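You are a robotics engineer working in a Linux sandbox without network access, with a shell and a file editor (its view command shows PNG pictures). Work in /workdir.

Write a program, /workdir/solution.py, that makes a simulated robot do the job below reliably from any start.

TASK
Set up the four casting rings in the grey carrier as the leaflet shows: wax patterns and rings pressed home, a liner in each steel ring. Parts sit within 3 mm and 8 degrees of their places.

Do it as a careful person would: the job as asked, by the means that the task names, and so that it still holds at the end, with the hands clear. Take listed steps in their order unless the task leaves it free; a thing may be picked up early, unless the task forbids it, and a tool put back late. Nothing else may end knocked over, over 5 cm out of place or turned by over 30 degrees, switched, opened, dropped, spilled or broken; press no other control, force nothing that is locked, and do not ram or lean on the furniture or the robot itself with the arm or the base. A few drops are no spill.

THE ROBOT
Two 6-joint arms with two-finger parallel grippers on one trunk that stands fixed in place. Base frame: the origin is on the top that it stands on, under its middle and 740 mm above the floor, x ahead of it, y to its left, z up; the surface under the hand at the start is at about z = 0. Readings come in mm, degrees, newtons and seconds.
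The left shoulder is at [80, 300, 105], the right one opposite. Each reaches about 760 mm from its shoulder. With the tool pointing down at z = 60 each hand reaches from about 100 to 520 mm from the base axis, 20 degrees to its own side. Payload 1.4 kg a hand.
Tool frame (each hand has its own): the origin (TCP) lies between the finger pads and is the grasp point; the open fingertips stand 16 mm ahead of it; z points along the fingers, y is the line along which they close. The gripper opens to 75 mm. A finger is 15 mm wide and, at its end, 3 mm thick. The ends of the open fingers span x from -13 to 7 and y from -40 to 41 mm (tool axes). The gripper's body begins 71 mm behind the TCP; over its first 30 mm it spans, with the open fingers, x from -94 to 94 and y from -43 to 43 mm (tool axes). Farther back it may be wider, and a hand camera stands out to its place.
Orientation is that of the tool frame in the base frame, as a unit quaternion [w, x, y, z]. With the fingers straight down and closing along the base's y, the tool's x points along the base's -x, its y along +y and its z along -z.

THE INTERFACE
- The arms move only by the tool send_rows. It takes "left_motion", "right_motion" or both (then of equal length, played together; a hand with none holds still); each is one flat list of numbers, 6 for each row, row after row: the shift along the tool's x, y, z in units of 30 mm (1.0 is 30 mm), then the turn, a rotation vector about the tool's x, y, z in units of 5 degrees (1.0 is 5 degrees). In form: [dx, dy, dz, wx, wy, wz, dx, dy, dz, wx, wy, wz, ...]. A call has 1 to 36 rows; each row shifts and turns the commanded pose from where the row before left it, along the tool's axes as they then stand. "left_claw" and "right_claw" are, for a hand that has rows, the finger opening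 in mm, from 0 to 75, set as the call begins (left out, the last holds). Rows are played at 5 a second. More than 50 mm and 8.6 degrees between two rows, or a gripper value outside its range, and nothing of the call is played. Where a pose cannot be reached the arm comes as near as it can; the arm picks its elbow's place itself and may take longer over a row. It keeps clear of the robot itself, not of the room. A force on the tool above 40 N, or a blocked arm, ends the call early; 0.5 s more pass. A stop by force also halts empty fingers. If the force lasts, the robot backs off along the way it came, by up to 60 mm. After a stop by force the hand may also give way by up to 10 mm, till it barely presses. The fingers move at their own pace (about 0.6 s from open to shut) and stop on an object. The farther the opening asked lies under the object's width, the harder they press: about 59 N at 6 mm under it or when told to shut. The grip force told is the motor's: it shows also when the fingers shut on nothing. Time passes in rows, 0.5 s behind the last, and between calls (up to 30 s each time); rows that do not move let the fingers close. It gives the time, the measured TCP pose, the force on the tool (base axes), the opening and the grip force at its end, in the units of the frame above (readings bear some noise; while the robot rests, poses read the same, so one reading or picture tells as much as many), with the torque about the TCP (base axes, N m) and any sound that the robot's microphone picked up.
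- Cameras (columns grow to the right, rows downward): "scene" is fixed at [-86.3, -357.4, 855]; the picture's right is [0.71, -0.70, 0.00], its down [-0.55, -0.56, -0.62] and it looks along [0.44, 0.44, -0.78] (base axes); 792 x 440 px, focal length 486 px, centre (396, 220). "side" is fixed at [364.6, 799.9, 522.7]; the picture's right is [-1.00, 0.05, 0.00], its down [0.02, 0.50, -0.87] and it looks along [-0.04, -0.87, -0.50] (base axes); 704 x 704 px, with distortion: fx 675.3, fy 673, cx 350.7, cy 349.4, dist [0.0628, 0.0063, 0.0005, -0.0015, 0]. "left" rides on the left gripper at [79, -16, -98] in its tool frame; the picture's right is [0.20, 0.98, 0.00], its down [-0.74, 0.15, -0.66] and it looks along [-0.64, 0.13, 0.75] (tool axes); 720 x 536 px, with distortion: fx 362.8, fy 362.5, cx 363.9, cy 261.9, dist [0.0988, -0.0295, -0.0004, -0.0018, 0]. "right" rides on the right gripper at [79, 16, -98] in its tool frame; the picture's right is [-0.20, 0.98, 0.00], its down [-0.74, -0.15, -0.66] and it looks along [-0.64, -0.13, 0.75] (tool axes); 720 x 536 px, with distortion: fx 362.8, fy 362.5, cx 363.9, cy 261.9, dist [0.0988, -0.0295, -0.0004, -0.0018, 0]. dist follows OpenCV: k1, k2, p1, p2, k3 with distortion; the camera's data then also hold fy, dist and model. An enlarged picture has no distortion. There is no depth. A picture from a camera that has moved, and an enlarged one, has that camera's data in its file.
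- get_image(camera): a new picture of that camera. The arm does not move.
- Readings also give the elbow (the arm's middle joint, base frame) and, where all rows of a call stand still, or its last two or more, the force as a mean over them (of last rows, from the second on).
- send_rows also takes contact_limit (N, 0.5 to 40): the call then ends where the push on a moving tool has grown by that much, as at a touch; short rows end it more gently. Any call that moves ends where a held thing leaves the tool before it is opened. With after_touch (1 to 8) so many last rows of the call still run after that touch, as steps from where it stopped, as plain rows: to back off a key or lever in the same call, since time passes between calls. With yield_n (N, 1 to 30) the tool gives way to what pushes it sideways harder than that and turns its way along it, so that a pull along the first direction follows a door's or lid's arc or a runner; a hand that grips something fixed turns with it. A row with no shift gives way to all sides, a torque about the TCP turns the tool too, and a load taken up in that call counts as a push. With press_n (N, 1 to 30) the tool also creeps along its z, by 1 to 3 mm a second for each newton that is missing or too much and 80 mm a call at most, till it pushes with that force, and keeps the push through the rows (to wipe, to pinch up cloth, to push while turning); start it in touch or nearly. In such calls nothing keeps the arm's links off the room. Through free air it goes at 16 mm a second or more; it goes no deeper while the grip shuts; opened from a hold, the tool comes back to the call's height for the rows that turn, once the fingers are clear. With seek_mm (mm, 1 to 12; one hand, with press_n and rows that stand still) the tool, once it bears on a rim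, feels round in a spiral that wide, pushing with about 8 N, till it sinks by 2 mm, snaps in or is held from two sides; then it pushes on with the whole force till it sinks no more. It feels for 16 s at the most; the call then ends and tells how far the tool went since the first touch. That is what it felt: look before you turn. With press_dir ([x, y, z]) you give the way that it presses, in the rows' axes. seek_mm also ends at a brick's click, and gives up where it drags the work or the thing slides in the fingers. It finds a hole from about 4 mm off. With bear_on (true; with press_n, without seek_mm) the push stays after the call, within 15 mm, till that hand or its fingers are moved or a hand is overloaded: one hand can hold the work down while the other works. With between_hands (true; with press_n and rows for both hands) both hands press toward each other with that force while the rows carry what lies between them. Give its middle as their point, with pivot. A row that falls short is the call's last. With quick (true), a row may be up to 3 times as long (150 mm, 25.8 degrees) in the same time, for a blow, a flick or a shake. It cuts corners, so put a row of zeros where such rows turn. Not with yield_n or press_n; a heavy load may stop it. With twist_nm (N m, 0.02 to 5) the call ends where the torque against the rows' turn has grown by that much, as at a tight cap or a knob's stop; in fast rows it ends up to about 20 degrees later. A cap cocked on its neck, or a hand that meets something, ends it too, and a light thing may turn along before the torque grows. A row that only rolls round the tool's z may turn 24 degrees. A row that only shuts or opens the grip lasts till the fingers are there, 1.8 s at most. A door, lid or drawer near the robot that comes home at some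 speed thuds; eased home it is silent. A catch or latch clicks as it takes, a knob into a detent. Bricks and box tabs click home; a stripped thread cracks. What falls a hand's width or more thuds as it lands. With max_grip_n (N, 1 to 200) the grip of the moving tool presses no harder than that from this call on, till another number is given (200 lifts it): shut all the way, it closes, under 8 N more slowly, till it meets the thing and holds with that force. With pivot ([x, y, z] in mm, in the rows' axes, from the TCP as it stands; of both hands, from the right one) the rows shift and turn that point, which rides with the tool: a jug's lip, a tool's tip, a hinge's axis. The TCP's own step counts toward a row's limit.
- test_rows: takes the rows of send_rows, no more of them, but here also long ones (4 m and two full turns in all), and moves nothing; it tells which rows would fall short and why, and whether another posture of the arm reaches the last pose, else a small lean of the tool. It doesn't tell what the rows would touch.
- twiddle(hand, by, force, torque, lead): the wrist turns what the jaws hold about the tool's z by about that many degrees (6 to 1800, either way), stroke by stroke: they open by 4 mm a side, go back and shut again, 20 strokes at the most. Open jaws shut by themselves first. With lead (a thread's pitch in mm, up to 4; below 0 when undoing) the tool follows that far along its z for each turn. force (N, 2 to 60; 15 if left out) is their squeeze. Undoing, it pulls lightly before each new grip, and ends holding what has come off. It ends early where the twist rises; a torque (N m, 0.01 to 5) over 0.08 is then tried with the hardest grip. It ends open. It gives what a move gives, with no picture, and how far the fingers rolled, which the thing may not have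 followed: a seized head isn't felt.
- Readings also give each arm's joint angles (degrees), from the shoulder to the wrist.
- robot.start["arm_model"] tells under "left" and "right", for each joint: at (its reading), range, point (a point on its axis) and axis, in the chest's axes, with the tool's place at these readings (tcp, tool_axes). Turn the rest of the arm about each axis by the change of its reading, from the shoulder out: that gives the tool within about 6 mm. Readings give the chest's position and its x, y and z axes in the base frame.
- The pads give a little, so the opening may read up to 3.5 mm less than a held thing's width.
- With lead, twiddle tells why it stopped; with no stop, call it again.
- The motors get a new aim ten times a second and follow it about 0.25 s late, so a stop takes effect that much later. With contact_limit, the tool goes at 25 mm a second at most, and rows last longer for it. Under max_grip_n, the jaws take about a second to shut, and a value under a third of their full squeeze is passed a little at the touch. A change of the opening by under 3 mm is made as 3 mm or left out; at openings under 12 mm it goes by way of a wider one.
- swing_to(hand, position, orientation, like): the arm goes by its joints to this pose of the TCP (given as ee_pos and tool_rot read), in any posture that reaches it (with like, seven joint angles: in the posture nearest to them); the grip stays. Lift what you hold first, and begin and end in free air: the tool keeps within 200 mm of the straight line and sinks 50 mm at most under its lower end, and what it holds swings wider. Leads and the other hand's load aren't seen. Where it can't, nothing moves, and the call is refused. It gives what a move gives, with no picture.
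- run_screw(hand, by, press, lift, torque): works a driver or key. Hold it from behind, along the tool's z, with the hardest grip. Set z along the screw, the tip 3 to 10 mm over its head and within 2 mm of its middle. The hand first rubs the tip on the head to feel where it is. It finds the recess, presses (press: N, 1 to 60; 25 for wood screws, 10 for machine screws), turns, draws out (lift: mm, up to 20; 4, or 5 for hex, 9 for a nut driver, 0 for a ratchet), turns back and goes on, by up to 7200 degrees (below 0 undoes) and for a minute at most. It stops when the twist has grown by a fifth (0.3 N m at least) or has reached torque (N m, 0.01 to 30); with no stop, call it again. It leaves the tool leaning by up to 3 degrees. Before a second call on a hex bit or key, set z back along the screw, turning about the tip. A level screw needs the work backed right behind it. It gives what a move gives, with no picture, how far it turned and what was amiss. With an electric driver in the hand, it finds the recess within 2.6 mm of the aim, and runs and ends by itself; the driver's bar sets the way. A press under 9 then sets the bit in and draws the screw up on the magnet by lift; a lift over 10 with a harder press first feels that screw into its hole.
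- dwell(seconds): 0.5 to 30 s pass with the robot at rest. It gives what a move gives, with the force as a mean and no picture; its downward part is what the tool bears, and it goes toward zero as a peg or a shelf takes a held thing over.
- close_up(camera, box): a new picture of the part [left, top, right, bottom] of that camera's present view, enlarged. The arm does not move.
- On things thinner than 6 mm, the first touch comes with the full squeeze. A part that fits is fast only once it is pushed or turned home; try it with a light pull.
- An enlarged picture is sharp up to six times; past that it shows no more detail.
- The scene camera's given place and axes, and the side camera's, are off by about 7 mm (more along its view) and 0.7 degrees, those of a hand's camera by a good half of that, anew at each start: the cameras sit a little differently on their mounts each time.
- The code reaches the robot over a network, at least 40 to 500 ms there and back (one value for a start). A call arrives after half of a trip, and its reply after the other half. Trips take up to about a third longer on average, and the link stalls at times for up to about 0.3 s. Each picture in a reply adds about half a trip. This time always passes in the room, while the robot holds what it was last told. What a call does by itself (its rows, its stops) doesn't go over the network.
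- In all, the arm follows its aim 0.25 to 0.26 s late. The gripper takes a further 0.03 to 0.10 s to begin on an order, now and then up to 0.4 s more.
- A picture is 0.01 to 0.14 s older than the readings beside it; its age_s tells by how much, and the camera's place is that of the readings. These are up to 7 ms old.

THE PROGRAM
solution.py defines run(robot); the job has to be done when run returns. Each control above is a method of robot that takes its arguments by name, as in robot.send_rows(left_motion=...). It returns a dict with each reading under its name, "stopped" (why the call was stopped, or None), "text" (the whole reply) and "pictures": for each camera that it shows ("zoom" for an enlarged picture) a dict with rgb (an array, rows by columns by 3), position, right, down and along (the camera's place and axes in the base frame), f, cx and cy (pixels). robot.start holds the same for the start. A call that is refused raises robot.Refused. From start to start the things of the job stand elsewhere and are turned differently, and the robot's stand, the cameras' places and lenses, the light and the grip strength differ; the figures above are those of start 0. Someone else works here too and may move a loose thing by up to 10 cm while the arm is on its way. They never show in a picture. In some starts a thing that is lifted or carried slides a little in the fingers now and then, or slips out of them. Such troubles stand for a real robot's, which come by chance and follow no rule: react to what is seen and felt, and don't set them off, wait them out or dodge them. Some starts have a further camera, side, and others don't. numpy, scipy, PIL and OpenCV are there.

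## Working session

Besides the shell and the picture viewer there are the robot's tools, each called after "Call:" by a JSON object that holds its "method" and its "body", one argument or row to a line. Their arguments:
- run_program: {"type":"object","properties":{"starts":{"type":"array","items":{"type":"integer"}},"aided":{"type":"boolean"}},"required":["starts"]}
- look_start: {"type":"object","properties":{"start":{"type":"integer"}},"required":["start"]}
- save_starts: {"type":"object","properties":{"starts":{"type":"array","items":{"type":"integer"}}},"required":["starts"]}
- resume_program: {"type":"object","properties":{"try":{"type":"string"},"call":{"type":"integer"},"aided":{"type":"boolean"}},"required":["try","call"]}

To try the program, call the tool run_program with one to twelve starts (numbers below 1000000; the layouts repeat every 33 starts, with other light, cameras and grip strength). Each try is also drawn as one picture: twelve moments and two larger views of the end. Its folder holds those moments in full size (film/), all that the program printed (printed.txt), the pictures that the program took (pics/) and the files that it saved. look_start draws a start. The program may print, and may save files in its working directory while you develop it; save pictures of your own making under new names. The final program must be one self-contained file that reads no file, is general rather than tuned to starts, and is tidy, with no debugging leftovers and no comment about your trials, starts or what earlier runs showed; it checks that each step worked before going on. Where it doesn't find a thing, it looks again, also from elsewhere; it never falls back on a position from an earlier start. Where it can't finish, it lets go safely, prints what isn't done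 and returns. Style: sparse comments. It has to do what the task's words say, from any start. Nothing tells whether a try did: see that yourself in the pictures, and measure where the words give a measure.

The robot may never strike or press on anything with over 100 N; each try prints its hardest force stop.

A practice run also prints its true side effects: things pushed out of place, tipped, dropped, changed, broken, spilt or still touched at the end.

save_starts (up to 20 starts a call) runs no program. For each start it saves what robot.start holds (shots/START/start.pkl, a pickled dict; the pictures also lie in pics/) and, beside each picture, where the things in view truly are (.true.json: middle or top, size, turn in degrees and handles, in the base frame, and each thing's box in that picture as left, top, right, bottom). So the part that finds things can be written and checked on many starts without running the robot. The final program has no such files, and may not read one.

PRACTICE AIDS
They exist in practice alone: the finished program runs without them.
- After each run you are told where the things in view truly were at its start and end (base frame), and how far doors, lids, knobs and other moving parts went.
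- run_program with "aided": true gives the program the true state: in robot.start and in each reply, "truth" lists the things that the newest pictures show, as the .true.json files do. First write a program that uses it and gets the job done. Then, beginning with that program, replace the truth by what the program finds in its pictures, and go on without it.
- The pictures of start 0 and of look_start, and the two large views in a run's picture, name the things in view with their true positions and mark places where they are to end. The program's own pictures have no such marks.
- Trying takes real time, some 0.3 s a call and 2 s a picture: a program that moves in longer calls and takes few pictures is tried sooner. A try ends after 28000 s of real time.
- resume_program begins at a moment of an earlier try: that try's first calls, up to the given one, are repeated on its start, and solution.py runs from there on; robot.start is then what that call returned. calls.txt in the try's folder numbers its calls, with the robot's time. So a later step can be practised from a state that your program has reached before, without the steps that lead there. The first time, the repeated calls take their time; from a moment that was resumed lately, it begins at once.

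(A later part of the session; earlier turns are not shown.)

```bash
cd /workdir; wc -l src/*.py; cat src/a_geometry.py src/b_arm.py
```

```text
  169 src/a_geometry.py
  243 src/b_arm.py
  155 src/c_view.py
  193 src/d_shapes.py
  290 src/d_things.py
  288 src/e_world.py
   11 src/ed.py
  464 src/f_job.py
   33 src/fake.py
  100 src/x_dev.py
 1946 total
"""Sets up the four casting rings in the grey carrier. Lengths are in mm, angles in radians."""
import itertools

import cv2
import numpy as np
from scipy import ndimage
from scipy.optimize import least_squares
from scipy.spatial.transform import Rotation

DEG = np.pi / 180
X, Y, Z = 0, 1, 2
UP = np.array([0., 0., 1.])
rng = np.random.default_rng(0)
inv = np.linalg.inv


class Setback(Exception):
    """A step did not work and may be tried again."""


# ---------------------------------------------------------------- geometry

def shift(x=0., y=0., z=0.):
    x, y, z = np.broadcast_arrays(x, y, z)
    T = np.tile(np.eye(4), x.shape + (1, 1))
    T[..., 0, 3], T[..., 1, 3], T[..., 2, 3] = x, y, z
    return T


def turn(axis, angle):
    T = np.tile(np.eye(4), np.shape(angle) + (1, 1))
    i, j = (axis + 1) % 3, (axis + 2) % 3
    T[..., i, i] = T[..., j, j] = np.cos(angle)
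    T[..., j, i] = np.sin(angle)
    T[..., i, j] = -T[..., j, i]
    return T


def twist(v):
    """The pose for a shift and a rotation vector."""
    T = shift(*v[..., :3].T)
    T[..., :3, :3] = Rotation.from_rotvec(v[..., 3:]).as_matrix()
    return T


def nudged(T, x, pivot):
    """A pose shifted and turned in the frame of a pivot."""
    return pivot @ twist(x) @ inv(pivot) @ T


def untwist(T):
    return np.concatenate([T[..., :3, 3], Rotation.from_matrix(T[..., :3, :3]).as_rotvec()], -1)


def apply(T, points):
    points = np.asarray(points, float)
    origin = T[..., :3, 3] if points.ndim == 1 else T[..., None, :3, 3]
    return points @ np.swapaxes(T[..., :3, :3], -1, -2) + origin


def length(v):
    return np.linalg.norm(v, axis=-1)


def unit(v):
    return v / (length(v)[..., None] + 1e-12)


def lean(T):
    """The angle between a pose's z axis and the vertical."""
    return np.arccos(np.clip(T[..., 2, 2], -1, 1))


def grid(*axes):
    return np.stack(np.meshgrid(*axes, indexing='ij'), -1).reshape(-1, len(axes))


def segment_distance(points, a, b):
    a, d = np.asarray(a, float), np.subtract(b, a)
    t = np.clip(((points - a) * d).sum(-1) / (d * d).sum(-1), 0, 1)
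    return length(points - a - t[..., None] * d)


# ---------------------------------------------------------------- kinematics

LINKS = [((0, 0, 0), Z), ((20, 0, 0), Y), ((0, 0, 264), Y), ((245, 0, 60), Y), ((0, 0, -74), X), ((0, 0, 0), Z)]
DOWN = np.diag([-1., 1., -1., 1.])
FLANGE = DOWN @ shift(44, 0, 166.25)
MASSES = [(1, (0, 0, 132), 1.2), (2, (122, 0, 30), 1.), (3, (30, 0, -44), .5), (4, (0, 0, 0), .4), (6, (-40, 0, -95), .7)]


def frames(q):
    """The frames after each joint, then the tool's, seen from the shoulder."""
    T, out = np.eye(4), []
    for j, (offset, axis) in enumerate(LINKS):
        T = T @ shift(*offset) @ turn(axis, q[..., j])
        out.append(T)
    return out + [T @ FLANGE]


def solve(T):
    """Joint angles for tool poses seen from the shoulder; NaN where out of reach."""
    wrist = T @ inv(FLANGE)
    x, y, z = np.moveaxis(wrist[..., :3, 3], -1, 0)
    heading = np.arctan2(y, x)
    M = turn(Z, -heading) @ wrist
    pitch = np.arctan2(M[..., 0, 2], M[..., 2, 2])
    r, z = np.hypot(x, y) - 20 + 74 * np.sin(pitch), z + 74 * np.cos(pitch)
    upper, fore = 264., np.hypot(245., 60.)
    cosine = (r * r + z * z - upper ** 2 - fore ** 2) / (2 * upper * fore)
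    bend = np.arccos(np.where(abs(cosine) < 1, cosine, np.nan))
    shoulder = np.arctan2(r, z) - np.arctan2(fore * np.sin(bend), upper + fore * cosine)
    elbow = bend - np.arctan2(245., 60.)
    return np.stack([heading, shoulder, elbow, pitch - shoulder - elbow, -np.arcsin(np.clip(M[..., 1, 2], -1, 1)),
                     np.arctan2(M[..., 1, 0], M[..., 1, 1])], -1)


def jacobian(q, point=(0, 0, 0)):
    F = frames(q)
    axes = np.array([F[j][:3, axis] for j, (_, axis) in enumerate(LINKS)])
    levers = apply(F[6], point) - np.array([f[:3, 3] for f in F[:6]])
    return np.vstack([np.cross(axes, levers).T, axes.T])


def gravity(q):
    """The torque of the arm's weight on each joint, in N m."""
    F = frames(q)
    torque = np.zeros(np.shape(q))
    for k, centre, mass in MASSES:
        for j, (_, axis) in enumerate(LINKS[:k + 1]):
            moment = np.cross(apply(F[k], centre) - F[j][..., :3, 3], UP * -.00981 * mass)
            torque[..., j] += (moment * F[j][..., :3, axis]).sum(-1)
    return torque


def tool_pose(point, yaw, tilt, roll=0.):
    """Fingers down at a point; a positive tilt points them toward the camera's side."""
    return shift(*np.moveaxis(np.asarray(point, float), -1, 0)) @ turn(Z, yaw) @ DOWN @ turn(Y, tilt) @ turn(X, roll)


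# The robot's shape as balls: (x, z, radius) for a finger, (x, y, z, radius) otherwise.
FINGER = np.array([(5, 14, 2), (1, 14, 2), (-3, 14, 2), (4, 7, 3), (-2, 7, 3), (-8, 7, 3), (3, -1, 4), (-6, -1, 4),
                   (-14, -1, 4), (2, -11, 5), (-10, -11, 5), (-21, -11, 5), (0, -23, 7), (-15, -23, 7), (-29, -23, 7),
                   (-2, -37, 9), (-21, -37, 9), (-40, -38, 9), (-3, -54, 11), (-28, -54, 11), (-52, -50, 11),
                   (-68, -57, 11), (-85, -62, 11), (-3, -68, 11), (-28, -68, 11), (-55, -68, 11)], float)
BODY = np.array([(x, y, -76, 16) for x in (-82, -57, -32, -7) for y in (-27, 0, 27)] + [(-80, 0, -98, 18)]
                + [(-44, 0, z, 32) for z in (-100, -125, -150, -175)], float)
BRACKET = np.array([(x, -.14 * (x + 44), .14 * x - 121, 8) for x in range(-5, 71, 15)] + [(86, -18, -107, 18)], float)
LIMBS = {3: np.array([(50, 0, -74, 38), (72, 0, -74, 36), (35, 0, -29, 34), (0, 0, 0, 42)], float),
         2: np.array([(245 * t, 0, 60 * t, 46) for t in (.8, .6, .4, .2, 0)]),
         1: np.array([(0, 0, 264 * t, 42) for t in (.8, .6, .4, .2, 0)])}


FINGER_FILLING = np.array([(x, 16 - back, r) for back in 11 * 1.14 ** np.arange(14) - 10 for r in [1.4 + .14 * back]
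                           for x in np.linspace(7 - r, r - 5 - .82 * back, 7)])


def finger_balls(finger, width):
    x, z, r = np.repeat(finger, 2, 0).T
    return np.c_[x, (width / 2 + .8 * r) * np.tile([-1, 1], len(finger)), z, r]


def hand_balls(side, width):
    return np.vstack([finger_balls(FINGER, width), BODY, BRACKET * [1, side, 1, 1]])


def place_balls(T, balls):
    centres = apply(T, balls[:, :3])
    return np.concatenate([centres, np.broadcast_to(balls[:, 3:], centres.shape[:-1] + (1,))], -1)


# ---------------------------------------------------------------- one arm

STIFFNESS = np.array([80, 80, 80, 10, 10, 10.])
FRICTION = np.array([.42, .7, .9, 1.2, 1.1, 1.]) * DEG
JITTER = np.array([.12, .18, .18, .2, .2, .2]) * DEG
# What is calibrated: the arm's mount, the camera's mount, joint offsets, joint flex and backlash.
ERROR_MEAN = np.r_[np.zeros(18), np.array([0, .03, .03, .45, .6, .5, -.17, -.07, -.03, -.06, -.12, -.07]) * DEG]
ERROR_SPREAD = np.r_[10, 5, 4, np.array([.7, 1, .7]) * DEG, 3, 3, 3, [.4 * DEG] * 3, [3 * DEG] * 6,
                     np.array([.01, .08, .08, .25, .25, .25] + [.07] * 6) * DEG]


class Arm:
    def __init__(self, robot, name):
        self.robot, self.name, self.side = robot, name, 1 if name == 'left' else -1
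        self.shoulder = shift(60, 300 * self.side, 105)
        self.mount = shift(78.6, -16.3 * self.side, -98) @ turn(Z, -(90 + 11.7 * self.side) * DEG) \
            @ turn(X, 41.06 * DEG) @ turn(Z, np.pi)
        self.low, self.high = np.array([[-145, -88, -88, -178, -88, -118], [145, 118, 85, -2, 88, 118]]) * DEG
        self.lens = robot.start['pictures'][name]
        self.errors, self.cast = ERROR_MEAN.copy(), np.zeros(2, np.float32)
        self.lag_precision = np.tile(np.diag([1 / .3, 1 / .1, 1 / .4, 1 / .1]) ** 2, (6, 1, 1))
        self.lag_evidence = np.array([self.lag_precision[j] @ [FRICTION[j], .05 * DEG, 0, 0] for j in range(6)])
        self.held, self.in_hand, self.taken_at, self.fingertip = None, None, None, None
        self.snaps, self.shyness = 0, 0
        self.read(robot.start)
        self.aim = self.q.copy()

    def read(self, reply):
        a, s = reply[self.name + '_joint angles'], self.side
        q = np.array([-s * a[0], a[1], a[3] - 90, a[4] - 90, s * (a[5] - 90), s * a[6]]) * DEG
        J = jacobian(q)[:3] / .13
        miss = (reply[self.name + '_ee_pos'] - self.nominal(q)[:3, 3]) / .13
        self.q = q + np.linalg.solve(J.T @ J + np.eye(6) / (.035 * DEG) ** 2, J.T @ miss)
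        self.width = reply[self.name + '_width']
        self.snaps += 'heard: snap' in reply.get('text', '')

    def nominal(self, q):
        return self.shoulder @ frames(q)[6]

    def bent(self, q, strain=0., errors=None):
        """True joint angles for motor angles q; strain is the aim's lead over them."""
        e = self.errors if errors is None else errors
        return q + e[12:18] + e[18:24] * gravity(q) + e[24:30] * np.tanh(4 * strain / DEG)

    def base(self, errors=None):
        return self.shoulder @ twist((self.errors if errors is None else errors)[:6])

    def lens_pose(self, errors=None):
        return self.mount @ twist((self.errors if errors is None else errors)[6:12])

    def tool_at(self, q, strain=0., errors=None):
        return self.base(errors) @ frames(self.bent(q, strain, errors))[6]

    @property
    def tool(self):
        return self.tool_at(self.q, self.aim - self.q)

    def joints_for(self, T):
        true = solve(inv(self.base()) @ T)
        return 2 * true - self.bent(true)

    def slack(self, q):
        """The distance to the nearest joint limit."""
        return np.nan_to_num(np.minimum(q - self.low, self.high - q).min(-1), nan=-1)

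    def balls(self, q, width, load=True):
        """The balls of the hand with its load, then of the wrist, the forearm and the upper arm."""
        F, base, hand = frames(self.bent(q)), self.base(), hand_balls(self.side, width)
        if load and self.held:
            hand = np.vstack([hand, place_balls(self.in_hand, self.held.shape.balls)])
        return np.concatenate([place_balls(base @ F[k], b) for k, b in [(6, hand), *LIMBS.items()]], -2)

    def body_gap(self, q, balls):
        """The distance from the arm's balls to the zones that the controller keeps around the trunk and the arms' roots."""
        p, r = balls[..., :3], balls[..., 3]
        shoulder, elbow = ((self.base() @ f)[..., None, :3, 3] for f in frames(self.bent(q))[1:3])
        near, far = (segment_distance(p, (60, y, 0), (60, y, 90)) - 75 for y in (300 * self.side, -300 * self.side))
        own = np.minimum(near, segment_distance(p, shoulder, elbow) - 58)
        trunk = np.minimum.reduce([far, segment_distance(p, (0, 0, 0), (-200, 0, 700)) - 45,
                                   segment_distance(p, (0, 0, 0), (0, 0, 60)) - 68])
        return np.minimum((own - r)[..., :-10].min(-1), (trunk - r)[..., :-3].min(-1)) - self.shyness

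    def lag_terms(self, q, way):
        load = gravity(q)
        return np.stack([way, way * abs(load), np.ones(6), load], -1)

    def lead(self, q, way):
        """How far the aim must lie beyond q to overcome friction and sag."""
        weights = np.linalg.solve(self.lag_precision, self.lag_evidence[..., None])[..., 0]
        return (self.lag_terms(q, way) * weights).sum(-1)

    def learn_lag(self, way):
        terms = self.lag_terms(self.q, way) * abs(way)[:, None] / .2
        self.lag_precision += terms[:, :, None] * terms[:, None, :]
        self.lag_evidence += terms * (self.aim - self.q)[:, None] / .2

    def play(self, aims, hold=1, width=None, test=False, **options):
        """Sends joint aims as rows, split so that no row is too long."""
        path = [self.aim]
        for aim in list(aims) + [aims[-1]] * hold:
            aim = np.clip(aim, self.low + .2 * DEG, self.high - .2 * DEG)
            for count in itertools.count(1):
                q = np.linspace(path[-1], aim, count + 1)
                steps = self.steps(q)
                if length(steps[:, :3]).max() < 45 and length(steps[:, 3:]).max() < 8.2 * DEG:
                    break
            path += list(q[1:])
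        if width is not None:
            options[self.name + '_claw'] = float(width)
        for i in range(0, len(path) - 1, 36):
            q = np.array(path[i:i + 37])
            rows = {self.name + '_motion': (self.steps(q) / np.repeat([30, 5 * DEG], 3)).ravel().tolist()}
            if test and 'fall short' in self.robot.test_rows(**rows)['text']:
                note('refused', self.robot.last['text'][:200], q[0] / DEG, q[-1] / DEG)
                self.shyness += 12
                raise Setback('the arm cannot go there')
            reply = self.robot.send_rows(**rows, **options)
            self.read(reply)
            self.aim = q[-1]
            if reply['stopped'] or 'out of reach' in reply['text']:
                note('short', [l for l in reply['text'].split('\n') if not l.startswith(('left_', 'right_', 'chest', 'clock'))], self.q / DEG, self.aim / DEG)
                self.recover()
                raise Setback(reply['stopped'] or 'the arm fell short')
            if self.held and self.width < 3:
                raise Setback('it slipped from the fingers')

    def steps(self, q):
        T = self.nominal(q)
        return untwist(inv(T[:-1]) @ T[1:])

    def swing(self, q):
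        """Sets the commanded pose absolutely."""
        T = self.nominal(q)
        self.read(self.robot.swing_to(hand=self.name, position=T[:3, 3].tolist(),
                                      orientation=np.roll(Rotation.from_matrix(T[:3, :3]).as_quat(), 1).tolist()))
        self.aim = q.copy()

    def recover(self):
        """After a stop the commanded pose is unknown: rises into free air and sets it anew."""
        T = self.nominal(self.q)
        count = int(np.clip((120 - T[2, 3]) / 10, 1, 7))
        row = np.r_[T[2, :3] / 3, 0, 0, 0]
        self.read(self.robot.send_rows(**{self.name + '_motion': np.tile(row, count).tolist()}))
        try:
            self.swing(np.clip(self.q, self.low + DEG, self.high - DEG))
        except self.robot.Refused:
            self.aim = self.q.copy()

    def follow(self, path, step=40., hold=1, **options):
        """Moves through joint waypoints, leading each joint by its friction."""
        aims, last, way = [], self.q, np.zeros(6)
        for q in path:
            travel = q - last
            way = np.where(abs(travel) > .1 * DEG, np.sign(travel), way)
            reach = abs(jacobian(q)[:3] @ travel).sum()
            count = int(max(reach / step, abs(travel).max() / (step * .19 * DEG))) + 1
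            lead = self.lead(q, way)
            aims += [p + lead for p in np.linspace(last, q, count + 1)[1:]] + [q + lead] * (count > 2)
            last = q
        self.play(aims, hold, test=True, **options)
        if hold:
            self.learn_lag(way * (abs(travel) > 2 * DEG))

    def glide(self, goal, step=12., **options):
        """Moves the tool to a pose along a straight line."""
        start = self.tool
        move = np.r_[goal[:3, 3] - start[:3, 3], untwist(inv(start) @ goal)[3:]]
        count = int(max(length(move[:3]) / step, length(move[3:]) / (5 * DEG))) + 1
        poses = [shift(*move[:3] * t) @ start @ twist(np.r_[0, 0, 0, move[3:] * t])
                 for t in np.linspace(0, 1, count + 1)[1:]]
        path = self.joints_for(np.array(poses))
        if self.slack(path).min() < -2 * DEG:
            raise Setback('out of reach')
        self.follow(path, **options)

    def grip(self, width, force=None):
        options = {} if force is None else {'max_grip_n': float(force)}
        self.play([self.aim], hold=0, width=width, **options)

    def step_joints(self, change):
        """Moves only the joints with a change; friction keeps the others where they are."""
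        way = np.sign(change)
        strain, lead = self.aim - self.q, self.lead(self.q, way)
        lead = np.where(way * (strain - lead) > 0, strain, lead)
        self.play([np.where(way != 0, self.q + change + lead, self.aim)], hold=2)

    def settle(self, point, goal, weights, tolerance, attitude, tries=8):
        """Brings a point of the tool to a goal. Each joint that moves adds its own jitter, so few are used."""
        for attempt in range(tries + 1):
            T = self.tool
            miss = weights @ (goal - apply(T, point))
            if length(miss) < tolerance or attempt == tries:
                return length(miss) < tolerance
            twist_weights = np.array([.25, .25, .1]) / DEG
            miss = np.r_[miss, twist_weights * untwist(attitude @ inv(T))[3:]]
            J = jacobian(self.bent(self.q), point)
            J = np.vstack([weights @ J[:3], twist_weights[:, None] * J[3:]])
            options = []
            for used in itertools.product((0, 1), repeat=6):
                change = np.linalg.lstsq(J * used, miss, rcond=1e-6)[0] * used
                if any(used) and self.slack(self.q + change) > min(1.5 * DEG, self.slack(self.q) - .1 * DEG):
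                    cost = ((J @ change - miss) ** 2).sum() + ((J * used * JITTER) ** 2).sum()
                    options.append((cost, tuple(change)))
            if not options:
                return False
            self.step_joints(np.array(min(options)[1]))

    def lower(self, point, height):
        """Lowers a point of the tool with the shoulder alone, which is the steadiest way. Gives how far it stays above."""
        for attempt in range(3):
            above = apply(self.tool, point)[2] - height
            if above < .7:
                break
            change = -min(above, 12 if attempt == 0 else 3) / jacobian(self.bent(self.q), point)[2, 1]
            self.step_joints(change * np.eye(6)[1])
        return apply(self.tool, point)[2] - height

    def hover(self, goal, point, height):
        """The pose from which lowering a point by this height leads to a goal."""
        q = self.joints_for(goal)
        if np.isnan(q).any():
            raise Setback('out of reach')
        return self.tool_at(q + height / jacobian(self.bent(q), point)[2, 1] * np.eye(6)[1])

    def line_up(self, goal, point, height, tolerance, tries=8):
        """Brings a point of the tool to where lowering takes it to the goal. Tells whether it is there."""
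        hover = self.hover(goal, point, height)
        drift = (apply(goal, point) - apply(hover, point)) / height
        weights = np.array([[1, 0, drift[0]], [0, 1, drift[1]], [0, 0, .25 * tolerance]])
        if tries and length(untwist(inv(hover @ shift(*point)) @ self.tool @ shift(*point)) * [1, 1, 1, 120, 120, 40]) > 6:
            self.glide(hover)
        return self.settle(point, apply(hover, point), weights, tolerance, hover, tries)

    def press(self, goal, point, force):
        """Pushes straight down at a point of the tool, by aiming each joint beyond a goal as far as its spring asks."""
        q = self.joints_for(goal)
        rest = q + self.lead(q, np.zeros(6))
        bend = -force / 1000 * jacobian(self.bent(q), point)[2] / STIFFNESS
        self.play(np.vstack([np.linspace(self.aim, rest, 4)[1:], np.linspace(rest, rest + bend, 11)[1:]]), hold=3)
        note('   force', np.array(self.robot.last[self.name + '_ft_force']), apply(self.tool, point) - apply(goal, point))
        self.play(np.linspace(self.aim, self.q + self.lead(self.q, np.zeros(6)), 5)[1:], hold=2)
```

```bash
cd /workdir; cat src/c_view.py src/d_shapes.py
```

```text
# ---------------------------------------------------------------- pictures

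TABLE_CHROMA = np.array([-.23, -.09])


class View:
    """An undistorted picture from a hand camera, whole or enlarged around a point."""

    def __init__(self, arm, others, point=None, half=None):
        self.arm, self.q, self.strain, self.width = arm, arm.q.copy(), arm.aim - arm.q, arm.width
        self.others = others
        self.pose = arm.tool @ arm.lens_pose()
        picture = arm.robot.close_up(camera=arm.name, box=self.box(point, half))['pictures']['zoom']
        self.rgb, self.f, self.centre = picture['rgb'], picture['f'], np.array([picture['cx'], picture['cy']])
        self.cache = {}

    def box(self, point, half):
        lens = self.arm.lens
        size = np.array(lens['rgb'].shape[1::-1])
        if point is None:
            return [0, 0, *size.tolist()]
        p = apply(inv(self.pose), point)
        ray = p[:2] / p[2]
        r2 = min(ray @ ray, 1.5)
        middle = ray * (1 + lens['dist'][0] * r2 + lens['dist'][1] * r2 ** 2) * lens['f'] + [lens['cx'], lens['cy']]
        extent = size * np.clip(2 * half * lens['f'] / p[2] / size[1], 1 / 6, 1)
        corner = np.clip(middle - extent / 2, 0, size - extent)
        return [int(v) for v in (*corner, *(corner + extent))]

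    def update(self):
        self.pose = self.arm.tool_at(self.q, self.strain) @ self.arm.lens_pose()

    @property
    def eye(self):
        return self.pose[:3, 3]

    def project(self, points):
        p = (points - self.eye) @ self.pose[:3, :3]
        return p[..., :2] / np.maximum(p[..., 2:], 1e-3) * self.f + self.centre

    def rays(self, pixels):
        xy = (np.asarray(pixels, float) - self.centre) / self.f
        return np.concatenate([xy, np.ones_like(xy[..., :1])], -1) @ self.pose[:3, :3].T

    def on_plane(self, pixels, z):
        rays = self.rays(pixels)
        return self.eye + rays * (z - self.eye[2]) / np.minimum(rays[..., 2:], -1e-3)

    def sample(self, image, pixels):
        size = np.array(self.rgb.shape[1::-1])
        x, y = np.moveaxis(np.clip((pixels + .5) * image.shape[1] / size[0], 0,
                                   np.array(image.shape[1::-1]) - 1).astype(int), -1, 0)
        return image[y, x]

    def cached(self, key, make):
        if key not in self.cache:
            self.cache[key] = make()
        return self.cache[key]

    def robot_depth(self):
        """For each pixel, the distance from which on the robot hides things."""
        def make():
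            height, width = self.rgb.shape[:2]
            rays = unit(self.rays(grid(np.arange(1.5, height, 4), np.arange(1.5, width, 4))[:, ::-1]))
            hand = np.vstack([finger_balls(np.vstack([FINGER_FILLING, FINGER[12:]]), self.width), BODY])
            hand = place_balls(self.pose @ inv(self.arm.lens_pose()), hand)
            image = hits(self.eye, rays, np.vstack([hand, self.others]) * [1, 1, 1, 1.12] + [0, 0, 0, .8])
            image = image.reshape(-1, len(np.arange(1.5, width, 4)))
            image[[0, -1]] = image[:, [0, -1]] = 0
            return image
        return self.cached('depth', make)

    def shows(self, points):
        return self.sample(self.robot_depth(), self.project(points)) > length(points - self.eye)

    def chroma(self):
        """Log ratios of red and blue to green."""
        level = np.log(cv2.GaussianBlur(self.rgb.astype(np.float32), (0, 0), .8) + 3)
        return level[..., ::2] - level[..., 1:2]

    def colour(self, name):
        def make():
            u, v = np.moveaxis(self.chroma() - self.arm.cast, -1, 0)
            lit = self.rgb.max(-1) > 22
            table = np.hypot(u - TABLE_CHROMA[0], v - TABLE_CHROMA[1]) < .085
            return lit & {'red': (u > .42) & (v > -.4), 'yellow': (v < -.42) & (u > -.15) & (u < .45),
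                          'green': (u < -.42) & (v < -.19), 'blue': (u < -.17) & (v > .2), 'table': table,
                          'grey': ~table & (np.hypot(u, v) < .3)}[name]
        return self.cached(name, make)

    def edges(self, blur):
        """Edge direction (as a doubled angle) and saturated strength, at a scale in pixels."""
        scale = max(1, 2 ** int(round(np.log2(blur / 1.3))))

        def make():
            small = cv2.resize(self.rgb, None, fx=1 / scale, fy=1 / scale, interpolation=cv2.INTER_AREA)
            level = np.log(cv2.GaussianBlur(small.astype(np.float32), (0, 0), 1.1) + 20)
            gy, gx = np.gradient(level, axis=(0, 1))
            xx, xy, yy = (gx * gx).sum(-1), (gx * gy).sum(-1), (gy * gy).sum(-1)
            return np.stack([xx - yy, 2 * xy], -1) / (xx + yy + .035 ** 2)[..., None]
        return self.cached(scale, make)

    def normals(self, points, tangents):
        pixels = self.project(points)
        return pixels, unit(self.project(points + .1 * tangents) - pixels)[..., ::-1] * [1, -1]

    def agreement(self, points, tangents, slack):
        """From -1 to 1, whether an edge runs along each tangent within about slack mm."""
        pixels, n = self.normals(points, tangents)
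        field = self.sample(self.edges(slack * self.f / length(points.reshape(-1, 3).mean(0) - self.eye)), pixels)
        along = field[..., 0] * (n[..., 0] ** 2 - n[..., 1] ** 2) + field[..., 1] * 2 * n[..., 0] * n[..., 1]
        return along * self.shows(points)

    def nearest_edges(self, pixels, normals, window):
        """Along each normal, the offset to the best edge within a window, and whether there is one."""
        blur = np.clip(window / 4, .6, 3)
        t = np.arange(-np.ceil(window + 2 * blur), np.ceil(window + 2 * blur) + .1, .5)
        image = self.cached('float', lambda: self.rgb.astype(np.float32))
        along = normals[:, ::-1] * [1, -1]
        profile = 0
        for aside in (-1.5, 0, 1.5):
            at = (pixels[:, None] + aside * along[:, None] + t[:, None] * normals[:, None]).astype(np.float32)
            profile = profile + cv2.remap(image, at, None, cv2.INTER_LINEAR, borderMode=cv2.BORDER_REPLICATE) / 3
        slope = length(ndimage.gaussian_filter1d(profile, 2 * blur, axis=1, order=1)) * 2
        slope /= profile.mean((1, 2))[:, None] + 30
        a, b, c = slope[:, :-2], slope[:, 1:-1], slope[:, 2:]
        worth = np.sqrt(b) * (b > a) * (b >= c) * (b > .018) * np.maximum(1 - (t[1:-1] / window) ** 2, 0)
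        rows, k = np.arange(len(pixels)), worth.argmax(1)
        a, b, c = a[rows, k], b[rows, k], c[rows, k]
        return t[k + 1] + .25 * (a - c) / np.minimum(a - 2 * b + c, -1e-9), worth[rows, k] > 0


def look_poses(arm, point, distances, count, tilts=(-45, 30)):
    """Random joint angles from which the camera sees a point above its fingers."""
    T = tool_pose(np.zeros(3), rng.uniform(-np.pi, np.pi, count), rng.uniform(*tilts, count) * DEG,
                  rng.uniform(-20, 20, count) * DEG)
    camera = T @ arm.lens_pose()
    ray = unit(np.c_[rng.uniform(-.5, .5, count), rng.uniform(-.45, -.25, count), np.ones(count)])
    ray = (camera[:, :3, :3] @ ray[..., None])[..., 0]
    T[:, :3, 3] = point - ray * rng.uniform(*distances, (count, 1)) - camera[:, :3, 3]
    q = arm.joints_for(T)
    return q[arm.slack(q) > 4 * DEG]


def hits(eye, rays, balls):
    """How far each ray goes before it passes through a ball."""
    along = np.float32(rays) @ np.float32(balls[:, :3] - eye).T
    least = np.sqrt(np.maximum(length(balls[:, :3] - eye) ** 2 - balls[:, 3] ** 2, 400), dtype=np.float32)
    return np.where(along > least, along, np.float32(1e6)).min(-1)


def blocked(eye, points, balls):
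    return hits(eye, unit(points - eye), balls) < length(points - eye)


# ---------------------------------------------------------------- shapes and how they are fitted to pictures

class Shape:
    """Edges and solids of a thing in its own frame, whose z axis points up once it is in place."""

    def __init__(self, circles=(), walls=(), spheres=(), lines=(), solids=()):
        self.circles, self.walls, self.spheres, self.lines = circles, walls, spheres, lines
        self.solids = np.array(solids, float).reshape(-1, 4)
        if len(solids):
            self.radius, self.height = self.solids[:, 1].max(), self.solids[:, 3].max()
            r = min(self.radius, self.height / 2)
            self.balls = np.array([(0, 0, z, self.radius + .25 * r) for z in (r, self.height - r)])

    def contains(self, points, grow):
        r, z = length(points[..., :2])[..., None], points[..., 2:]
        inner, outer, bottom, top = self.solids.T
        return ((r > inner - grow) & (r < outer + grow) & (z > bottom - grow) & (z < top + grow)).any(-1)

    def outline(self, eye, spacing):
        """Points and tangents of the edges that can be seen from an eye."""
        points, tangents, lines = [], [], list(self.lines)
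        rounds = [(np.array([x, y, z]), r, np.eye(3)) for x, y, z, r in self.circles]
        for z, r in self.spheres:
            a = unit(np.cross(eye - z * UP, UP))
            rounds.append((z * UP, r, np.array([a, np.cross(unit(eye - z * UP), a)])))
        for centre, r, axes in rounds:
            count = max(16, int(2 * np.pi * r / spacing))
            angle = np.arange(count)[:, None] * 2 * np.pi / count
            points.append(centre + r * (np.cos(angle) * axes[0] + np.sin(angle) * axes[1]))
            tangents.append(np.cos(angle) * axes[1] - np.sin(angle) * axes[0])
        for r0, z0, r1, z1 in self.walls:
            cosine = (r0 + (r1 - r0) * (eye[2] - z0) / (z1 - z0)) / length(eye[:2])
            for s in (-1, 1) * int(abs(cosine) < 1):
                angle = np.arctan2(eye[1], eye[0]) + s * np.arccos(cosine)
                out = np.array([np.cos(angle), np.sin(angle), 0])
                lines.append((r0 * out + z0 * UP, r1 * out + z1 * UP))
        for a, b in lines:
            span = np.subtract(b, a)
            count = max(8, int(length(span) / spacing))
            points.append(a + span * (np.arange(count)[:, None] + .5) / count)
            tangents.append(np.tile(unit(span), (count, 1)))
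        points, tangents = np.vstack(points), np.vstack(tangents)
        rays = points[:, None] + unit(eye - points)[:, None] * np.arange(.5, 70, .5)[:, None]
        seen = ~self.contains(rays, -.1).any(-1)
        return points[seen], tangents[seen]


def visible_outline(view, shape, T, spacing, screens=()):
    points, tangents = shape.outline(apply(inv(T), view.eye), spacing)
    world = apply(T, points)
    seen = view.shows(world) & (world[:, 2] > -4)
    for thing in screens:
        seen[seen] = ~thing.hides(view.eye, world[seen])
    return points[seen], tangents[seen]


def fit(views, shape, T, pivot, spread, windows, spacing=2., screens=()):
    """Pulls a shape's outline onto the nearest edges. Gives its pose and the share of the outline that matches."""
    start, x, spread = T, np.zeros(6), np.asarray(spread, float)
    for window in windows:
        T, matches, total = nudged(start, x, pivot), [], 0
        for view in views:
            points, tangents = visible_outline(view, shape, T, spacing, screens)
            if len(points) < 8:
                continue
            reach = max(window * view.f / length(T[:3, 3] - view.eye), 1.8)
            pixels, normals = view.normals(apply(T, points), tangents @ T[:3, :3].T)
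            offset, found = view.nearest_edges(pixels, normals, reach)
            matches.append((view, points[found], pixels[found] + offset[found, None] * normals[found],
                            normals[found] * 3.5 / reach))
            total += len(points)
        if sum(len(m[1]) for m in matches) < 8:
            return start, 0.

        def misses(x):
            T = nudged(start, x, pivot)
            return np.concatenate([((view.project(apply(T, points)) - edges) * normals).sum(-1)
                                   for view, points, edges, normals in matches])

        for _ in range(4):
            miss = misses(x)
            J = np.array([misses(x + step) - miss for step in np.diag(spread) * 1e-3]).T * 1e3
            weighted = J.T * .25 / (1 + miss ** 2)
            x = x - spread * np.linalg.solve(weighted @ J + np.eye(6), weighted @ miss + x / spread)
    return nudged(start, x, pivot), (abs(misses(x)) < 1.5).sum() / total


def search(views, shape, T, pivot, spread, screens=(), slack=1.5):
    """Like fit, for a start that may be farther off than the edges lie apart."""
    outlines = [(view, *visible_outline(view, shape, T, 2., screens)) for view in views]
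    trials, spread = rng.normal(size=(1500, 6)), np.asarray(spread, float)
    for scale in (1, .6, .35):
        poses = nudged(T, trials * spread, pivot)
        scores = np.hstack([np.zeros((len(trials), 5))]
                           + [view.agreement(apply(poses, points), tangents @ np.swapaxes(poses[:, :3, :3], 1, 2), slack * scale)
                              for view, points, tangents in outlines if len(points)]).mean(-1)
        best = trials[np.argsort(.004 * (trials ** 2).sum(-1) - scores)[:15]]
        trials = np.repeat(best, 60, 0) + rng.normal(size=(900, 6)) * .3 * scale
    fits = [fit(views, shape, start, pivot, spread, np.geomspace(window, .4, 4), 1., screens)
            for start, window in ((T, 2.5), (nudged(T, best[0] * spread, pivot), 1.2))]
    return max(fits, key=lambda pair: pair[1])


COLOURS = ('red', 'green', 'yellow', 'blue')
POCKETS = dict(zip(COLOURS, [(-37, -35), (37, -35), (-37, 35), (37, 35)]))
DISC_RADII = dict(zip(COLOURS, (12.92, 15.92, 18.43, 20.9)))
BASE_RADII = dict(zip(COLOURS, (21.5, 24.5, 27, 29.5)))
POCKET_FLOOR = 8.4
DISCS = Shape(circles=[(*POCKETS[c], POCKET_FLOOR, DISC_RADII[c]) for c in COLOURS])


def find_discs(view):
    """The carrier's pose by its four coloured discs, as this view alone gives it, or None."""
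    blobs, clear = {}, cv2.resize(view.robot_depth(), view.rgb.shape[1::-1], interpolation=cv2.INTER_NEAREST) > 1e5
    for c in COLOURS:
        _, _, stats, centres = cv2.connectedComponentsWithStats(np.uint8(view.colour(c) & clear))
        places = view.on_plane(centres[1:], POCKET_FLOOR)
        depth = (places - view.eye) @ view.pose[:3, 2]
        area = stats[1:, 4] * (depth / view.f) ** 2 * depth / (view.eye[2] - POCKET_FLOOR)
        sized = abs(np.log(np.maximum(area, 1) / (np.pi * DISC_RADII[c] ** 2))) < .75
        blobs[c] = list(centres[1:][sized])
    model = np.array([(*POCKETS[c], POCKET_FLOOR) for c in COLOURS])
    for pixels in itertools.islice(itertools.product(*blobs.values()), 2000):
        places = view.on_plane(np.array(pixels), POCKET_FLOOR)
        a, b = (model[:, :2] @ [1, 1j]), (places - places.mean(0))[:, :2] @ [1, 1j]
        ratio = b @ a.conj() / (a @ a.conj())
        if abs(b - ratio * a).max() > 9 or abs(abs(ratio) - 1) > .25:
            continue
        start = shift(*places.mean(0)[:2]) @ turn(Z, np.angle(ratio))
        spread = np.array([30, 30, 30, .1, .1, .1])
        x = least_squares(lambda x: np.r_[(view.project(apply(start @ twist(x * spread), model)) - pixels).ravel(), x],
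                          np.zeros(6)).x
        T, share = fit([view], DISCS, start @ twist(x * spread), start, spread, (3, 2, 1.2, .6))
        if share > .8 and lean(T) < 15 * DEG:
            return T
    return None


def fingertip(arm):
    """The point of the shut fingers that stands out farthest in the arm's pictures."""
    return np.array([6.3, -.5 * arm.side, 14.7])


def find_fingertip(views):
    """The ray from the camera to the tip of the shut fingers, which stays put in all whole pictures."""
    view = views[0]
    guess = apply(inv(view.arm.mount), fingertip(view.arm))
    left, top = (guess[:2] / guess[2] * view.f + view.centre - 35).astype(int)
    patch = np.percentile([v.rgb[top:top + 70, left:left + 70, 1] for v in views], 65, 0)
    patch = cv2.resize(patch, None, fx=4, fy=4)
    blobs = ndimage.label(patch < np.percentile(patch, [4, 60]).mean())[0]
    rows, columns = np.nonzero(blobs == np.bincount(blobs[-1], minlength=2)[1:].argmax() + 1)
    if not len(rows) or rows.min() == 0:
        return None
    pixel = np.array([columns[rows < rows.min() + 16].mean(), rows.min()]) / 4 - .375 + [left, top]
    return (pixel - view.centre) / view.f


def calibrate(arms, sightings):
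    """Finds both arms' errors and the carrier's place from (view, carrier as the camera saw it) pairs."""
    guess = sightings[0][0].pose @ sightings[0][1]
    guess = shift(*guess[:2, 3]) @ turn(Z, np.arctan2(guess[1, 0], guess[0, 0]))
    groups = [[s for s in sightings if s[0].arm is arm] for arm in arms]
    size = len(ERROR_MEAN)

    def unpack(x):
        return ERROR_MEAN + x[3:].reshape(2, size) * ERROR_SPREAD, guess @ shift(*x[:2] * 10) @ turn(Z, x[2] * DEG)

    def misses(x):
        errors, carrier = unpack(x)
        out = []
        for arm, e, group in zip(arms, errors, groups):
            if group:
                q, strain, seen = (np.array(a) for a in zip(*[(v.q, v.strain, T) for v, T in group]))
                miss = untwist(inv(carrier) @ arm.tool_at(q, strain, e) @ arm.lens_pose(e) @ seen)
                far = np.maximum(length(seen[:, :3, 3]) / 250, 1)[:, None]
                out.append(miss / (np.array([.4, .4, .4, .15 * DEG, .15 * DEG, .12 * DEG]) * far ** 1.5))
        return np.vstack(out)

    def fingertip_misses(x):
        return np.ravel([(p[:2] - p[2] * arm.fingertip) / .3 for arm, e in zip(arms, unpack(x)[0])
                         if arm.fingertip is not None for p in [apply(inv(arm.lens_pose(e)), fingertip(arm))]])

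    x, weights = np.zeros(3 + 2 * size), 1.
    for softness in (30, 10, 4, 3, 3):
        x = least_squares(lambda x: np.r_[(misses(x) * weights).ravel(), fingertip_misses(x), x[3:]], x, max_nfev=4).x
        weights = 1 / np.sqrt(1 + (length(misses(x))[:, None] / softness) ** 2 / 2)
    errors, carrier = unpack(x)
    for arm, e in zip(arms, errors):
        arm.errors = e
    return carrier, length(misses(x))
```

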